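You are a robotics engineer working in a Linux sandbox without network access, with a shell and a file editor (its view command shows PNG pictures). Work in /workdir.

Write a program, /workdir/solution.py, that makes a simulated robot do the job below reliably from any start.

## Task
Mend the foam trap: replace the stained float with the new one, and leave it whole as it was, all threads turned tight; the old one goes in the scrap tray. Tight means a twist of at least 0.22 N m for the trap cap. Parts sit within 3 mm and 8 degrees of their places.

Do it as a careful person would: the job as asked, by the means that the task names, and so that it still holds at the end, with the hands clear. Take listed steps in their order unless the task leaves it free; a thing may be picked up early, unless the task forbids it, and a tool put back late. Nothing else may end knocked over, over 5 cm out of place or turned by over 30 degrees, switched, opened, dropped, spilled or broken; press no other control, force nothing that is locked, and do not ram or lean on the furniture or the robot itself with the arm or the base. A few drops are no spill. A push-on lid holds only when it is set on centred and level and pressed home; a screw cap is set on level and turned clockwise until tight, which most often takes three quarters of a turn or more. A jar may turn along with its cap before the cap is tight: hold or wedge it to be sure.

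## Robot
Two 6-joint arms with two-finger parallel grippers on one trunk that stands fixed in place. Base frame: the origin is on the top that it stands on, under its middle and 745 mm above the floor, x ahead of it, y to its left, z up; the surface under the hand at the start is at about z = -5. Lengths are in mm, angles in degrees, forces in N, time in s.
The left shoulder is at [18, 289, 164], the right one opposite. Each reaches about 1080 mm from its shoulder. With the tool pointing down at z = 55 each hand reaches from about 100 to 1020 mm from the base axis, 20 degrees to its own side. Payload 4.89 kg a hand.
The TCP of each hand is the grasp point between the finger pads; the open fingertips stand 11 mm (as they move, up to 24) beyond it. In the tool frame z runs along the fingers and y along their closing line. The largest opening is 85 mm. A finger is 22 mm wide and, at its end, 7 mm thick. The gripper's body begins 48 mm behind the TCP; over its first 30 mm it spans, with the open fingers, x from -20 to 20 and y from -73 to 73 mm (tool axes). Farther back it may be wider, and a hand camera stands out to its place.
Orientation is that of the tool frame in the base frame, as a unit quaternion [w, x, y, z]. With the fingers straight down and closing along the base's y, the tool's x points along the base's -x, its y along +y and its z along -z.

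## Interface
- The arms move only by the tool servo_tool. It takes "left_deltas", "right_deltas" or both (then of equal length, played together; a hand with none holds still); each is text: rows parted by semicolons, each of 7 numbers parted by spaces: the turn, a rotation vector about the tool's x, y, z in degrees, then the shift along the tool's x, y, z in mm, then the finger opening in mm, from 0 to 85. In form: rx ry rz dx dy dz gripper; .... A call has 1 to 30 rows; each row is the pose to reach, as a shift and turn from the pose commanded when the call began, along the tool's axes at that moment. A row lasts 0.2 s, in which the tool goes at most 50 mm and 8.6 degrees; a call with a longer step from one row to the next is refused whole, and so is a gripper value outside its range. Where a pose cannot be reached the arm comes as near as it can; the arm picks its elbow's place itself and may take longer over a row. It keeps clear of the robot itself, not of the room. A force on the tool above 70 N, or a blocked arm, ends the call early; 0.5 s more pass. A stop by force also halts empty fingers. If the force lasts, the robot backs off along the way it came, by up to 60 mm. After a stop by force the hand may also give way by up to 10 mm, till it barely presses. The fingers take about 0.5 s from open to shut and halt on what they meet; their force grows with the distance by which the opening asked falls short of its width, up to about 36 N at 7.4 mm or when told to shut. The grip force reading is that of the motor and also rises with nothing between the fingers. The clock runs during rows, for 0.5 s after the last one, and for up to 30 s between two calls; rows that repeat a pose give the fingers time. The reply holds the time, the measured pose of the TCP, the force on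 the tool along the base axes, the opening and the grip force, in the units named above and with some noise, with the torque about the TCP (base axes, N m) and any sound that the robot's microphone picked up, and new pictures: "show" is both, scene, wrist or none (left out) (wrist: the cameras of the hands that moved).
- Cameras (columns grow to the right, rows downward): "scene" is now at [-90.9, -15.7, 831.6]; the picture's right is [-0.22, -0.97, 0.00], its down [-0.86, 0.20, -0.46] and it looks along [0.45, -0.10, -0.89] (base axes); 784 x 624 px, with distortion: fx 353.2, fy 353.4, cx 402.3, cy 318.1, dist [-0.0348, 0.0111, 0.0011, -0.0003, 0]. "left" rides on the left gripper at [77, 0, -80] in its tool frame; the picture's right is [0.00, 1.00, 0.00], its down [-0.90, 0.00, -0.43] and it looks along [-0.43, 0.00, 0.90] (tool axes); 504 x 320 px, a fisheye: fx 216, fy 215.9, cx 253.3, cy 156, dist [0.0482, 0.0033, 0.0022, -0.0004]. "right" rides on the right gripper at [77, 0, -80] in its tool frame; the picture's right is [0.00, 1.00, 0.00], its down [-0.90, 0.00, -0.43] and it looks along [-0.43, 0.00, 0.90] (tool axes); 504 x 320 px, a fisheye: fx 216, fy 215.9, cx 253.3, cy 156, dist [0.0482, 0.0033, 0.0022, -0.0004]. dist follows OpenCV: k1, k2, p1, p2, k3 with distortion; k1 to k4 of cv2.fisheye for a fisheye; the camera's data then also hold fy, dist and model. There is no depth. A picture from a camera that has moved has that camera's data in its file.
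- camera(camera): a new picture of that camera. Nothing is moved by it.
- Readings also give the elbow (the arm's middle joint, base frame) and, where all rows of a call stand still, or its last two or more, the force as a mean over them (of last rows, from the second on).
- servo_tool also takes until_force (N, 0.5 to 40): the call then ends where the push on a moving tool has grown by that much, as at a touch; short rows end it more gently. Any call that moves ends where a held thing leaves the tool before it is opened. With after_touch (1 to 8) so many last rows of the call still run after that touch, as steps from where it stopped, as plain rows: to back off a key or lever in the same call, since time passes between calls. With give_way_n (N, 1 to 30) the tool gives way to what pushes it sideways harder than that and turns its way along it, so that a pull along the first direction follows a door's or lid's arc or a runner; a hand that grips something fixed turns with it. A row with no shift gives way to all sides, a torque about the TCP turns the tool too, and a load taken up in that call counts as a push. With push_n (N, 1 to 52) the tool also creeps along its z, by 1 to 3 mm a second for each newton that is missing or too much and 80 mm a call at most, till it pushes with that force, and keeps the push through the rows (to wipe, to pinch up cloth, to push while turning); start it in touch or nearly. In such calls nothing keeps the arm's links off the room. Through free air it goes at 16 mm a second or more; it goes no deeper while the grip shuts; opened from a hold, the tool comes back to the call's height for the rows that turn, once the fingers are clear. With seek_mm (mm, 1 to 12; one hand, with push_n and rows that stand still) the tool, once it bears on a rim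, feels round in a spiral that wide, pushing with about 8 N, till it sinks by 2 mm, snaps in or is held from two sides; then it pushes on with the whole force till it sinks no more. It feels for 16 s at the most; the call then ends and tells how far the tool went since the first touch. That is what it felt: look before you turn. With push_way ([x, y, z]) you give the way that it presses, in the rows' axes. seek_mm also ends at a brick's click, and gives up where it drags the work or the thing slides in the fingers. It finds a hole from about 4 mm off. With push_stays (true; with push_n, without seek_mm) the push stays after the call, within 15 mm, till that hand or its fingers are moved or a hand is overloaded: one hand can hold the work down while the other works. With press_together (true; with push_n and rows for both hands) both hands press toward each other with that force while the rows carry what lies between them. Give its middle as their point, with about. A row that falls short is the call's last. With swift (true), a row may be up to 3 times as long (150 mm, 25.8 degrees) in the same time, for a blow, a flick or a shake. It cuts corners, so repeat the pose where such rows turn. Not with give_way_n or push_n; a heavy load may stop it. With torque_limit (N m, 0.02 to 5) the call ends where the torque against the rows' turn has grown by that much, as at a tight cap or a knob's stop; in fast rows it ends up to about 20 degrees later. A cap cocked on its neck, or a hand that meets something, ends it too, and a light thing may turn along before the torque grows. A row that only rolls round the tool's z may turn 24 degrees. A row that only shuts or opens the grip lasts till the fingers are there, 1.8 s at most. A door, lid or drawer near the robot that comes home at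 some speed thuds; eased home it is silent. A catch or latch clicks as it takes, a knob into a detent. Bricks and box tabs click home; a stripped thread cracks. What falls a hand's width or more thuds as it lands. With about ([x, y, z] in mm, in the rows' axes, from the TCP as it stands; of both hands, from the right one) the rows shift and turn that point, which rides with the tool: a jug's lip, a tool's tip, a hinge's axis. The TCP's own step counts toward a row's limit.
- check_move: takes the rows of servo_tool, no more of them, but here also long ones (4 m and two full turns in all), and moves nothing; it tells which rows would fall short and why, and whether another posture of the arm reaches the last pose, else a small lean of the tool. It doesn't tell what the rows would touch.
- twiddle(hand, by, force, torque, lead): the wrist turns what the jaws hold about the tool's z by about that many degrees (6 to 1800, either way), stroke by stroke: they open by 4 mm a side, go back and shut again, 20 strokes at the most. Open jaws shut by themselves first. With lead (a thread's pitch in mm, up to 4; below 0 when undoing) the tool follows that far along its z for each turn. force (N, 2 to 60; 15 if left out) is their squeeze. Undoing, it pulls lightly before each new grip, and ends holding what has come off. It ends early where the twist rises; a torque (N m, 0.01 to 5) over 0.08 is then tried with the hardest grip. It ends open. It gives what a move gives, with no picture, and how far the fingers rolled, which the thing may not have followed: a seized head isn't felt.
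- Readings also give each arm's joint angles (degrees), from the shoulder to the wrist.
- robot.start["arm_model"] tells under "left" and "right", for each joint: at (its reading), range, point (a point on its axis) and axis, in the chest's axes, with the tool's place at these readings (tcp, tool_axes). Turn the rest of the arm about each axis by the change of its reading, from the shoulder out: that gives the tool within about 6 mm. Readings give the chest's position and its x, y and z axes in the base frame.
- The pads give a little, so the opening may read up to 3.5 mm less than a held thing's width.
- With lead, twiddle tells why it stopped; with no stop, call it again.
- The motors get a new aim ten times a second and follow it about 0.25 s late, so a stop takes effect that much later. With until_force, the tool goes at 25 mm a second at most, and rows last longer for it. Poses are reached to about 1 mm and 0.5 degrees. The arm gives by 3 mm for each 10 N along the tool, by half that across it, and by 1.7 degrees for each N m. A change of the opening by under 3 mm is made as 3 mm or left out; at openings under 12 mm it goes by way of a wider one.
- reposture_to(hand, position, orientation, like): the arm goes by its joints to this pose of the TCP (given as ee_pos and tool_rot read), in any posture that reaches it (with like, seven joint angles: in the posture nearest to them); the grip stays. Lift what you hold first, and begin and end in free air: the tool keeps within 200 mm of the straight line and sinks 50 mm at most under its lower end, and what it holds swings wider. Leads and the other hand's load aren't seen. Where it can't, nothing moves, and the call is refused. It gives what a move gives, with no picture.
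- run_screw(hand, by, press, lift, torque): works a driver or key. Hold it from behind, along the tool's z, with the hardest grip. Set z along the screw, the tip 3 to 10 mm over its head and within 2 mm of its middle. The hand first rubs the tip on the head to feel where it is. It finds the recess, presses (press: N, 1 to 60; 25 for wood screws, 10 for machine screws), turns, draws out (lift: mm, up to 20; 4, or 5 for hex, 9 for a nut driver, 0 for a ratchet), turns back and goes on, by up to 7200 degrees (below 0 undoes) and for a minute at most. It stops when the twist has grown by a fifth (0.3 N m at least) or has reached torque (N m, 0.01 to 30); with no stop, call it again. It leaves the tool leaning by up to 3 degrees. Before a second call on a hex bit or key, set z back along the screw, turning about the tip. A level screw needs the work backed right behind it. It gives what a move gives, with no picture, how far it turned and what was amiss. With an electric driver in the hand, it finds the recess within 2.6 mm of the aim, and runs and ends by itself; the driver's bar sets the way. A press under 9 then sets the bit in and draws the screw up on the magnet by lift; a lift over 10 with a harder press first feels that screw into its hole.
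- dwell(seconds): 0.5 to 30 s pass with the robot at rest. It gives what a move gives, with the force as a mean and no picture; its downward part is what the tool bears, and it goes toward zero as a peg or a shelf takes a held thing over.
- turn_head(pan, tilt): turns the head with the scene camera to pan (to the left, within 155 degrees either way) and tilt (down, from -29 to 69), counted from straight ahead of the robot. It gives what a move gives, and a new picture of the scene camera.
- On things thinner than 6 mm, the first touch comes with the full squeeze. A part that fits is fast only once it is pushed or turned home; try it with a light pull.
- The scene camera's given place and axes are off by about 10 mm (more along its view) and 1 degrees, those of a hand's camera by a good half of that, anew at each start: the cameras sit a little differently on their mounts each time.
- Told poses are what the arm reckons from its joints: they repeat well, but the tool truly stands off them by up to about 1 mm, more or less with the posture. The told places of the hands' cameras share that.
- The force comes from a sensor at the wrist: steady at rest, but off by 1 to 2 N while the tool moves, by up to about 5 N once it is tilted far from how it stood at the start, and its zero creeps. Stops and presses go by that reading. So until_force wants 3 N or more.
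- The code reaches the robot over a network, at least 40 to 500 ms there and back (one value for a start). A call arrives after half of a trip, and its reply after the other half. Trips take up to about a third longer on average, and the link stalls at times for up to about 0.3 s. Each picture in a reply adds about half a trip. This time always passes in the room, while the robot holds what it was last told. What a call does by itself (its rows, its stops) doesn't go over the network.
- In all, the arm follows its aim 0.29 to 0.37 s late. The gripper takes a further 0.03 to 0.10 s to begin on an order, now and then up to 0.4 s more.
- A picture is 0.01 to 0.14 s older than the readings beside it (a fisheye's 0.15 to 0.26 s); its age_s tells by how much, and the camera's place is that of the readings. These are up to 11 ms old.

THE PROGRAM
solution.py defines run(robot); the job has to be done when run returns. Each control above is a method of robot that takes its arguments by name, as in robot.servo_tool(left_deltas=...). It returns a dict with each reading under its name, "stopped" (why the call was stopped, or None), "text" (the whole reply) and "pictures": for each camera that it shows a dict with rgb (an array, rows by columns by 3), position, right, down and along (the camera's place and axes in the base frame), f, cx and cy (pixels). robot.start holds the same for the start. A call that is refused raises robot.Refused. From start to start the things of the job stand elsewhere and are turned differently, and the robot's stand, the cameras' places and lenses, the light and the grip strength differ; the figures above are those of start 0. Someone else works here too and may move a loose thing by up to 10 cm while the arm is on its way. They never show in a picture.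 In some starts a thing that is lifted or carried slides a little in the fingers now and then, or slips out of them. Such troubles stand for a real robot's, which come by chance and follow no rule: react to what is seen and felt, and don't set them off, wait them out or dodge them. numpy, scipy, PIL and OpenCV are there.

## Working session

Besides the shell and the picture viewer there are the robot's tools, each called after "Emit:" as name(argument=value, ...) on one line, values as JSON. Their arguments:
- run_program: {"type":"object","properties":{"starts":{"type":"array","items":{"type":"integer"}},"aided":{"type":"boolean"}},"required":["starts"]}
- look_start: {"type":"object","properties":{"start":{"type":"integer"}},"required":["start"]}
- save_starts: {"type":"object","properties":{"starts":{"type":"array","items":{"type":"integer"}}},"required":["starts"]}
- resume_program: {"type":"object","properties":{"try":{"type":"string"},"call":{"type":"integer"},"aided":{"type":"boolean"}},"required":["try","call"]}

Start 0 reads:
clock: 0.0
left_ee_pos: [448.9, 155.2, 420.3]
left_tool_rot: [0.0, 0.001, 1.0, 0.0]
left_ft_force: [-0.2, -0.1, 0.1]
left_ft_torque: [0.01, -0.03, 0.0]
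left_gripper_width: 85.2
left_gripper_force: 0.0
left_joint angles: [17.7, -4.6, 0.0, 83.6, 79.0, 90.0, 17.6]
left_elbow: [25.9, 423.9, 587.8]
right_ee_pos: [484.5, -282.5, 410.2]
right_tool_rot: [0.001, 0.001, 1.0, 0.0]
right_ft_force: [0.0, -0.4, -0.1]
right_ft_torque: [0.05, -0.02, -0.01]
right_gripper_width: 85.2
right_gripper_force: 0.0
right_joint angles: [0.5, -8.2, 0.0, 88.3, 80.2, 90.0, 0.5]
right_elbow: [-1.1, -413.0, 584.9]
chest position: [0.1, 0.1, 164.0]
chest axes: [[1.0, -0.0004, 0.0], [0.0004, 1.0, 0.0], [0.0, 0.0, 1.0]]
head pan, tilt: [-12.8, 62.3]
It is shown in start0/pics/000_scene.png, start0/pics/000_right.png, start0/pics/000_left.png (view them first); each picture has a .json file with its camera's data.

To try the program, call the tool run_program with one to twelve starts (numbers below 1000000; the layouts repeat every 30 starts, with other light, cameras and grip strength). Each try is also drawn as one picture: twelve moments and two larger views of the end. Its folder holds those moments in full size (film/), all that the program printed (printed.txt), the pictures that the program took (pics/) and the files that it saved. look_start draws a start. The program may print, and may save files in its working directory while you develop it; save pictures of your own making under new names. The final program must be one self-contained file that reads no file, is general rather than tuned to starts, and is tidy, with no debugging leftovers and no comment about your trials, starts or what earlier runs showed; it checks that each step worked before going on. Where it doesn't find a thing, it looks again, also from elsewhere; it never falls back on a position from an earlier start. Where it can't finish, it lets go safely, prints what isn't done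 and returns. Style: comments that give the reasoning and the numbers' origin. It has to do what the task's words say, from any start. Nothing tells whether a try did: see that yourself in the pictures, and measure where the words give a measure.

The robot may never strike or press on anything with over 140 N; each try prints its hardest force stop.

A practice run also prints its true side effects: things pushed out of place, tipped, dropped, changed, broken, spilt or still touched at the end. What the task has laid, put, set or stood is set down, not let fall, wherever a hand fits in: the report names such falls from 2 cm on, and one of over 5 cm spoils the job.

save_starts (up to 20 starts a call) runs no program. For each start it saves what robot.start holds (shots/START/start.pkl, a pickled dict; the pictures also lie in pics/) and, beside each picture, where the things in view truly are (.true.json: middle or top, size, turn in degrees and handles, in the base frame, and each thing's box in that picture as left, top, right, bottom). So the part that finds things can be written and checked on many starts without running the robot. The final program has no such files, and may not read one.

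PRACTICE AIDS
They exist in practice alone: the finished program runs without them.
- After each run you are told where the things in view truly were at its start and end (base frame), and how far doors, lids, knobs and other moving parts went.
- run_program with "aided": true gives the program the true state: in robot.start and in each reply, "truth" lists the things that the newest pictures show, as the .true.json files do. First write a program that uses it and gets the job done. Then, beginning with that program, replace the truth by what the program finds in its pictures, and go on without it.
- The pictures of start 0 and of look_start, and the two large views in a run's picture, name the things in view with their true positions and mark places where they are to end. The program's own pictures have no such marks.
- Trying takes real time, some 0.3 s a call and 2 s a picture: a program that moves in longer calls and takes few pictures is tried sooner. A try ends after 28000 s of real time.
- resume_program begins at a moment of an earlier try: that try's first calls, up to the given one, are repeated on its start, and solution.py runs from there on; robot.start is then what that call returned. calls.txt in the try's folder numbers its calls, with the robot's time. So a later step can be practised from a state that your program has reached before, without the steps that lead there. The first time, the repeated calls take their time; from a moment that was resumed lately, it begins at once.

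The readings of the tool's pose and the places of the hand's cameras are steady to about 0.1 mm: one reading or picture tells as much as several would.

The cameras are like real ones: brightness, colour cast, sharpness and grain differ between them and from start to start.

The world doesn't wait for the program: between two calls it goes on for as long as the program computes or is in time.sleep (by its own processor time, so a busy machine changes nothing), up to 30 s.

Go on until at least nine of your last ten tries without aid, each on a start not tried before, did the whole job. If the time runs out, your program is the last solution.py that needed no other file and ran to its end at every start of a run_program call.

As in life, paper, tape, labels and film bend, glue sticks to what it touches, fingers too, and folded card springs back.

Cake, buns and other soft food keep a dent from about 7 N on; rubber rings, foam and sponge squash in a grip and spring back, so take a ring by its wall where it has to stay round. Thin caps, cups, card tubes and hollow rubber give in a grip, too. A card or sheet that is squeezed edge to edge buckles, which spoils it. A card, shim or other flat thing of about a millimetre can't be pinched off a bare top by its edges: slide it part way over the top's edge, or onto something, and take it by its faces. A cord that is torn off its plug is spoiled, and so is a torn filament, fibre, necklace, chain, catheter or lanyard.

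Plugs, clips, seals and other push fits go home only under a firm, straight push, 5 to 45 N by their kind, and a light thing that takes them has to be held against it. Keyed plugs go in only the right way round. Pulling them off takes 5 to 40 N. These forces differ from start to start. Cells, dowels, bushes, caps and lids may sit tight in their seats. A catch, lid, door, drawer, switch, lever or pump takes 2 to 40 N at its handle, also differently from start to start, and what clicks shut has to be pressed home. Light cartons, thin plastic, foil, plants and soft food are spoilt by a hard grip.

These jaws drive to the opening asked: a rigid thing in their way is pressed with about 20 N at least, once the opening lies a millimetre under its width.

```bash
cd /workdir; ls -laR . | head -50; cat start0/pics/*.json; nproc; python3 -c "import cv2, scipy, numpy; print(cv2.__version__, scipy.__version__, numpy.__version__)"
```

```text
.:
total 16
drwxr-xr-x  4 agent agent 4096 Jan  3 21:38 .
drwxr-xr-x 22 root  root  4096 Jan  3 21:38 ..
drwxr-xr-x  2 agent agent 4096 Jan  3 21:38 pics
drwxr-xr-x  3 agent agent 4096 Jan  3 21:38 start0

./pics:
total 8
drwxr-xr-x 2 agent agent 4096 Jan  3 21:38 .
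drwxr-xr-x 4 agent agent 4096 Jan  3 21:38 ..

./start0:
total 12
drwxr-xr-x 3 agent agent 4096 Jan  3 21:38 .
drwxr-xr-x 4 agent agent 4096 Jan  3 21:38 ..
drwxr-xr-x 2 agent agent 4096 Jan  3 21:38 pics

./start0/pics:
total 1152
drwxr-xr-x 2 agent agent   4096 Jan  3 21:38 .
drwxr-xr-x 3 agent agent   4096 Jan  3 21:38 ..
-rw-r--r-- 1 agent agent    270 Jan  1  1970 000_left.json
-rw-r--r-- 1 agent agent 244748 Jan  1  1970 000_left.png
-rw-r--r-- 1 agent agent    271 Jan  1  1970 000_right.json
-rw-r--r-- 1 agent agent 245894 Jan  1  1970 000_right.png
-rw-r--r-- 1 agent agent    275 Jan  1  1970 000_scene.json
-rw-r--r-- 1 agent agent 661473 Jan  1  1970 000_scene.png
{"position": [372.5, 153.5, 499.7], "right": [0.0012, 1.0, -0.0006], "down": [0.9023, -0.0008, 0.4312], "along": [0.4312, -0.0011, -0.9023], "f": 216.0, "cx": 253.3, "cy": 156.0, "fy": 215.9, "dist": [0.0482, 0.0033, 0.0022, -0.0004], "model": "fisheye", "age_s": 0.176}{"position": [408.4, -282.9, 489.8], "right": [0.0011, 1.0, -0.0005], "down": [0.9016, -0.0008, 0.4325], "along": [0.4325, -0.0009, -0.9016], "f": 216.0, "cx": 253.3, "cy": 156.0, "fy": 215.9, "dist": [0.0482, 0.0033, 0.0022, -0.0004], "model": "fisheye", "age_s": 0.232}{"position": [-90.9, -15.7, 831.6], "right": [-0.2226, -0.9749, 0.0], "down": [-0.8634, 0.1971, -0.4645], "along": [0.4528, -0.1034, -0.8856], "f": 353.2, "cx": 402.3, "cy": 318.1, "fy": 353.4, "dist": [-0.0348, 0.0111, 0.0011, -0.0003, 0], "model": "radial", "age_s": 0.028}2
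4.12.0 1.16.1 2.3.5
```

View /workdir/start0/pics/000_scene.png

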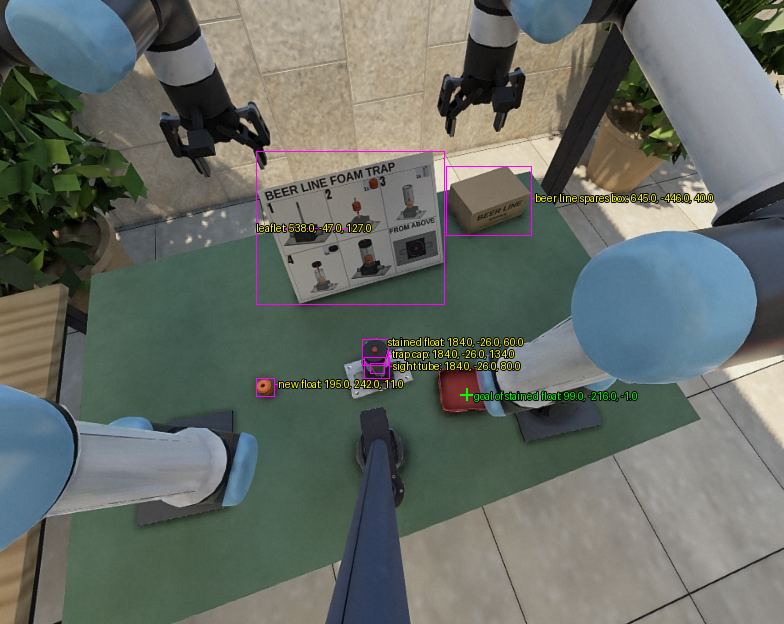

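View /workdir/start0/pics/000_right.png

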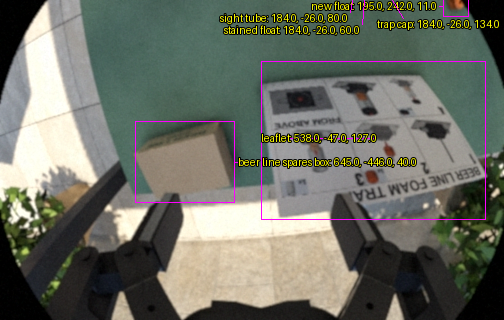

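View /workdir/start0/pics/000_left.png

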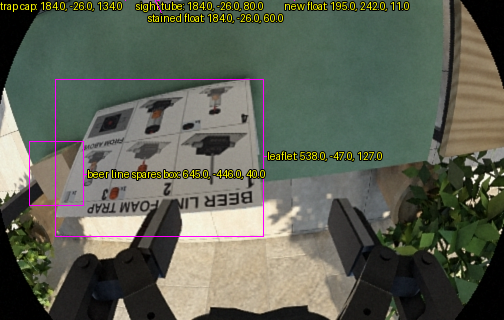

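Emit:
save_starts(starts=[0,1,2,3,4,5,6,7,8,9,10,11,12,13,14,15,16,17,18,19])

```text
shots/0: start.pkl, pics/000_scene.true.json, pics/000_right.true.json, pics/000_left.true.json
shots/1: start.pkl, pics/000_scene.true.json, pics/000_right.true.json, pics/000_left.true.json
shots/2: start.pkl, pics/000_scene.true.json, pics/000_right.true.json, pics/000_left.true.json
shots/3: start.pkl, pics/000_scene.true.json, pics/000_right.true.json, pics/000_left.true.json
shots/4: start.pkl, pics/000_scene.true.json, pics/000_right.true.json, pics/000_left.true.json
shots/5: start.pkl, pics/000_scene.true.json, pics/000_right.true.json, pics/000_left.true.json
shots/6: start.pkl, pics/000_scene.true.json, pics/000_right.true.json, pics/000_left.true.json
shots/7: start.pkl, pics/000_scene.true.json, pics/000_right.true.json, pics/000_left.true.json
shots/8: start.pkl, pics/000_scene.true.json, pics/000_right.true.json, pics/000_left.true.json
shots/9: start.pkl, pics/000_scene.true.json, pics/000_right.true.json, pics/000_left.true.json
shots/10: start.pkl, pics/000_scene.true.json, pics/000_right.true.json, pics/000_left.true.json
shots/11: start.pkl, pics/000_scene.true.json, pics/000_right.true.json, pics/000_left.true.json
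shots/12: start.pkl, pics/000_scene.true.json, pics/000_right.true.json, pics/000_left.true.json
shots/13: start.pkl, pics/000_scene.true.json, pics/000_right.true.json, pics/000_left.true.json
shots/14: start.pkl, pics/000_scene.true.json, pics/000_right.true.json, pics/000_left.true.json
shots/15: start.pkl, pics/000_scene.true.json, pics/000_right.true.json, pics/000_left.true.json
shots/16: start.pkl, pics/000_scene.true.json, pics/000_right.true.json, pics/000_left.true.json
shots/17: start.pkl, pics/000_scene.true.json, pics/000_right.true.json, pics/000_left.true.json
shots/18: start.pkl, pics/000_scene.true.json, pics/000_right.true.json, pics/000_left.true.json
shots/19: start.pkl, pics/000_scene.true.json, pics/000_right.true.json, pics/000_left.true.json
```

```bash
cd /workdir; ls -R shots | head -30; cat shots/0/pics/*scene.true.json; python3 -c "
import pickle
d=pickle.load(open('shots/0/start.pkl','rb'))
for k,v in d.items():
    if k!='pictures': print(k, v)
print({k:(v if k!='rgb' else v.shape) for k,v in d['pictures']['scene'].items()})
"
```

```text
shots:
0
1
10
11
12
13
14
15
16
17
18
19
2
3
4
5
6
7
8
9

shots/0:
pics
start.pkl

shots/0/pics:
000_left.json
000_left.png
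000_left.true.json
{"time_s": 0.0, "things": [{"name": "new float", "centre": [195.0, 242.0, 11.0], "size": [34.0, 34.0, 33.0], "yaw": -46.0, "tilt": 0, "foot_top_z": [-5.0, 28.0], "box": [256, 378, 274, 396]}, {"name": "sight tube", "centre": [184.0, -26.0, 80.0], "size": [52.0, 52.0, 90.0], "yaw": -83.0, "tilt": 0, "foot_top_z": [35.0, 125.0], "box": [364, 357, 389, 378]}, {"name": "trap cap", "centre": [184.0, -26.0, 134.0], "size": [54.0, 54.0, 29.0], "yaw": -83.0, "tilt": 0, "foot_top_z": [120.0, 149.0], "box": [362, 339, 388, 365]}, {"name": "stained float", "centre": [184.0, -26.0, 60.0], "size": [34.0, 34.0, 33.0], "yaw": -83.0, "tilt": 0, "foot_top_z": [44.0, 77.0], "box": [370, 363, 384, 373]}, {"name": "scrap tray", "top": [99.0, -216.0, -1.0], "size": [104.0, 94.0], "yaw": -98.0}, {"name": "leaflet", "centre": [538.0, -47.0, 127.0], "size": [420.0, 193.0, 265.0], "yaw": -82.0, "tilt": 0, "foot_top_z": [-5.0, 260.0], "box": [256, 151, 444, 304]}, {"name": "beer line spares box", "centre": [645.0, -446.0, 40.0], "size": [200.0, 130.0, 90.0], "yaw": -76.0, "tilt": 0, "foot_top_z": [-5.0, 85.0], "box": [446, 166, 531, 235]}]}stopped None
text clock: 0.0
left_ee_pos: [448.9, 155.2, 420.3]
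left_tool_rot: [0.0, 0.001, 1.0, 0.0]
left_ft_force: [-0.2, -0.1, 0.1]
left_ft_torque: [0.01, -0.03, 0.0]
left_gripper_width: 85.2
left_gripper_force: 0.0
left_joint angles: [17.7, -4.6, 0.0, 83.6, 79.0, 90.0, 17.6]
left_elbow: [25.9, 423.9, 587.8]
right_ee_pos: [484.5, -282.5, 410.2]
right_tool_rot: [0.001, 0.001, 1.0, 0.0]
right_ft_force: [0.0, -0.4, -0.1]
right_ft_torque: [0.05, -0.02, -0.01]
right_gripper_width: 85.2
right_gripper_force: 0.0
right_joint angles: [0.5, -8.2, 0.0, 88.3, 80.2, 90.0, 0.5]
right_elbow: [-1.1, -413.0, 584.9]
chest position: [0.1, 0.1, 164.0]
chest axes: [[1.0, -0.0004, 0.0], [0.0004, 1.0, 0.0], [0.0, 0.0, 1.0]]
head pan, tilt: [-12.8, 62.3]
clock 0.0
left_ee_pos [448.9, 155.2, 420.3]
left_tool_rot [0.0, 0.001, 1.0, 0.0]
left_ft_force [-0.2, -0.1, 0.1]
left_ft_torque [0.01, -0.03, 0.0]
left_gripper_width 85.2
left_gripper_force 0.0
left_joint angles [17.7, -4.6, 0.0, 83.6, 79.0, 90.0, 17.6]
left_elbow [25.9, 423.9, 587.8]
right_ee_pos [484.5, -282.5, 410.2]
right_tool_rot [0.001, 0.001, 1.0, 0.0]
right_ft_force [0.0, -0.4, -0.1]
right_ft_torque [0.05, -0.02, -0.01]
right_gripper_width 85.2
right_gripper_force 0.0
right_joint angles [0.5, -8.2, 0.0, 88.3, 80.2, 90.0, 0.5]
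right_elbow [-1.1, -413.0, 584.9]
chest position [0.1, 0.1, 164.0]
chest axes [[1.0, -0.0004, 0.0], [0.0004, 1.0, 0.0], [0.0, 0.0, 1.0]]
head pan, tilt [-12.8, 62.3]
arm_model {'left': {'at': [17.72, -4.55, 0.01, 83.58, 79.01, 90.01, 17.65], 'range': [[-170.0, 170.0], [-95.0, 112.0], [0.0, 0.0], [2.0, 164.0], [-66.0, 273.0], [-170.0, 170.0], [-175.0, 175.0]], 'point': [[60.0, 420.0, 0.0], [18.0, 288.5, 0.0], [18.0, 288.5, 0.0], [25.7, 423.6, 423.7], [392.3, 306.5, 498.3], [353.7, 185.5, 498.3], [448.9, 155.1, 398.3]], 'axis': [[0.0, 0.0, -1.0], [0.3043, 0.9526, 0.0], [0.0, 0.0, 0.0], [0.3043, 0.9526, 0.0], [-0.3043, -0.9526, 0.0], [0.9526, -0.3043, -0.0003], [0.0002, -0.0002, 1.0]], 'slides': [False, False, False, False, False, False, False], 'tcp': [448.9, 155.1, 256.2], 'tool_axes': [[-1.0, 0.0012, 0.0002], [0.0012, 1.0, 0.0002], [-0.0002, 0.0002, -1.0]]}, 'right': {'at': [0.47, -8.23, 0.0, 88.34, 80.2, 89.99, 0.52], 'range': [[-170.0, 170.0], [-95.0, 112.0], [0.0, 0.0], [2.0, 164.0], [-66.0, 273.0], [-170.0, 170.0], [-175.0, 175.0]], 'point': [[60.0, -420.0, 0.0], [58.9, -282.0, 0.0], [58.9, -282.0, 0.0], [-0.9, -413.5, 420.7], [385.3, -410.3, 488.0], [384.2, -283.3, 488.0], [484.4, -282.5, 388.1]], 'axis': [[0.0, 0.0, 1.0], [-0.0082, 1.0, 0.0], [0.0, 0.0, 0.0], [-0.0082, 1.0, 0.0], [0.0082, -1.0, 0.0], [-1.0, -0.0082, -0.0016], [0.0016, 0.0002, -1.0]], 'slides': [False, False, False, False, False, False, False], 'tcp': [484.6, -282.5, 246.1], 'tool_axes': [[-1.0, 0.0009, -0.0016], [0.0009, 1.0, 0.0002], [0.0016, 0.0002, -1.0]]}}
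{'position': array([-90.9, -15.7, 831.6]), 'right': array([-0.2226, -0.9749,  0.    ]), 'down': array([-0.8634,  0.1971, -0.4645]), 'along': array([ 0.4528, -0.1034, -0.8856]), 'f': 353.2, 'cx': 402.3, 'cy': 318.1, 'fy': 353.4, 'dist': array([-0.0348,  0.0111,  0.0011, -0.0003,  0.    ]), 'model': 'radial', 'age_s': 0.028, 'rgb': (624, 784, 3)}
```

Emit:
save_starts(starts=[20,21,22,23,24,25,26,27,28,29,30,31,32,33,34,35,36,37,38,39])

```text
shots/20: start.pkl, pics/000_scene.true.json, pics/000_right.true.json, pics/000_left.true.json
shots/21: start.pkl, pics/000_scene.true.json, pics/000_right.true.json, pics/000_left.true.json
shots/22: start.pkl, pics/000_scene.true.json, pics/000_right.true.json, pics/000_left.true.json
shots/23: start.pkl, pics/000_scene.true.json, pics/000_right.true.json, pics/000_left.true.json
shots/24: start.pkl, pics/000_scene.true.json, pics/000_right.true.json, pics/000_left.true.json
shots/25: start.pkl, pics/000_scene.true.json, pics/000_right.true.json, pics/000_left.true.json
shots/26: start.pkl, pics/000_scene.true.json, pics/000_right.true.json, pics/000_left.true.json
shots/27: start.pkl, pics/000_scene.true.json, pics/000_right.true.json, pics/000_left.true.json
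shots/28: start.pkl, pics/000_scene.true.json, pics/000_right.true.json, pics/000_left.true.json
shots/29: start.pkl, pics/000_scene.true.json, pics/000_right.true.json, pics/000_left.true.json
shots/30: start.pkl, pics/000_scene.true.json, pics/000_right.true.json, pics/000_left.true.json
shots/31: start.pkl, pics/000_scene.true.json, pics/000_right.true.json, pics/000_left.true.json
shots/32: start.pkl, pics/000_scene.true.json, pics/000_right.true.json, pics/000_left.true.json
shots/33: start.pkl, pics/000_scene.true.json, pics/000_right.true.json, pics/000_left.true.json
shots/34: start.pkl, pics/000_scene.true.json, pics/000_right.true.json, pics/000_left.true.json
shots/35: start.pkl, pics/000_scene.true.json, pics/000_right.true.json, pics/000_left.true.json
shots/36: start.pkl, pics/000_scene.true.json, pics/000_right.true.json, pics/000_left.true.json
shots/37: start.pkl, pics/000_scene.true.json, pics/000_right.true.json, pics/000_left.true.json
shots/38: start.pkl, pics/000_scene.true.json, pics/000_right.true.json, pics/000_left.true.json
shots/39: start.pkl, pics/000_scene.true.json, pics/000_right.true.json, pics/000_left.true.json
```

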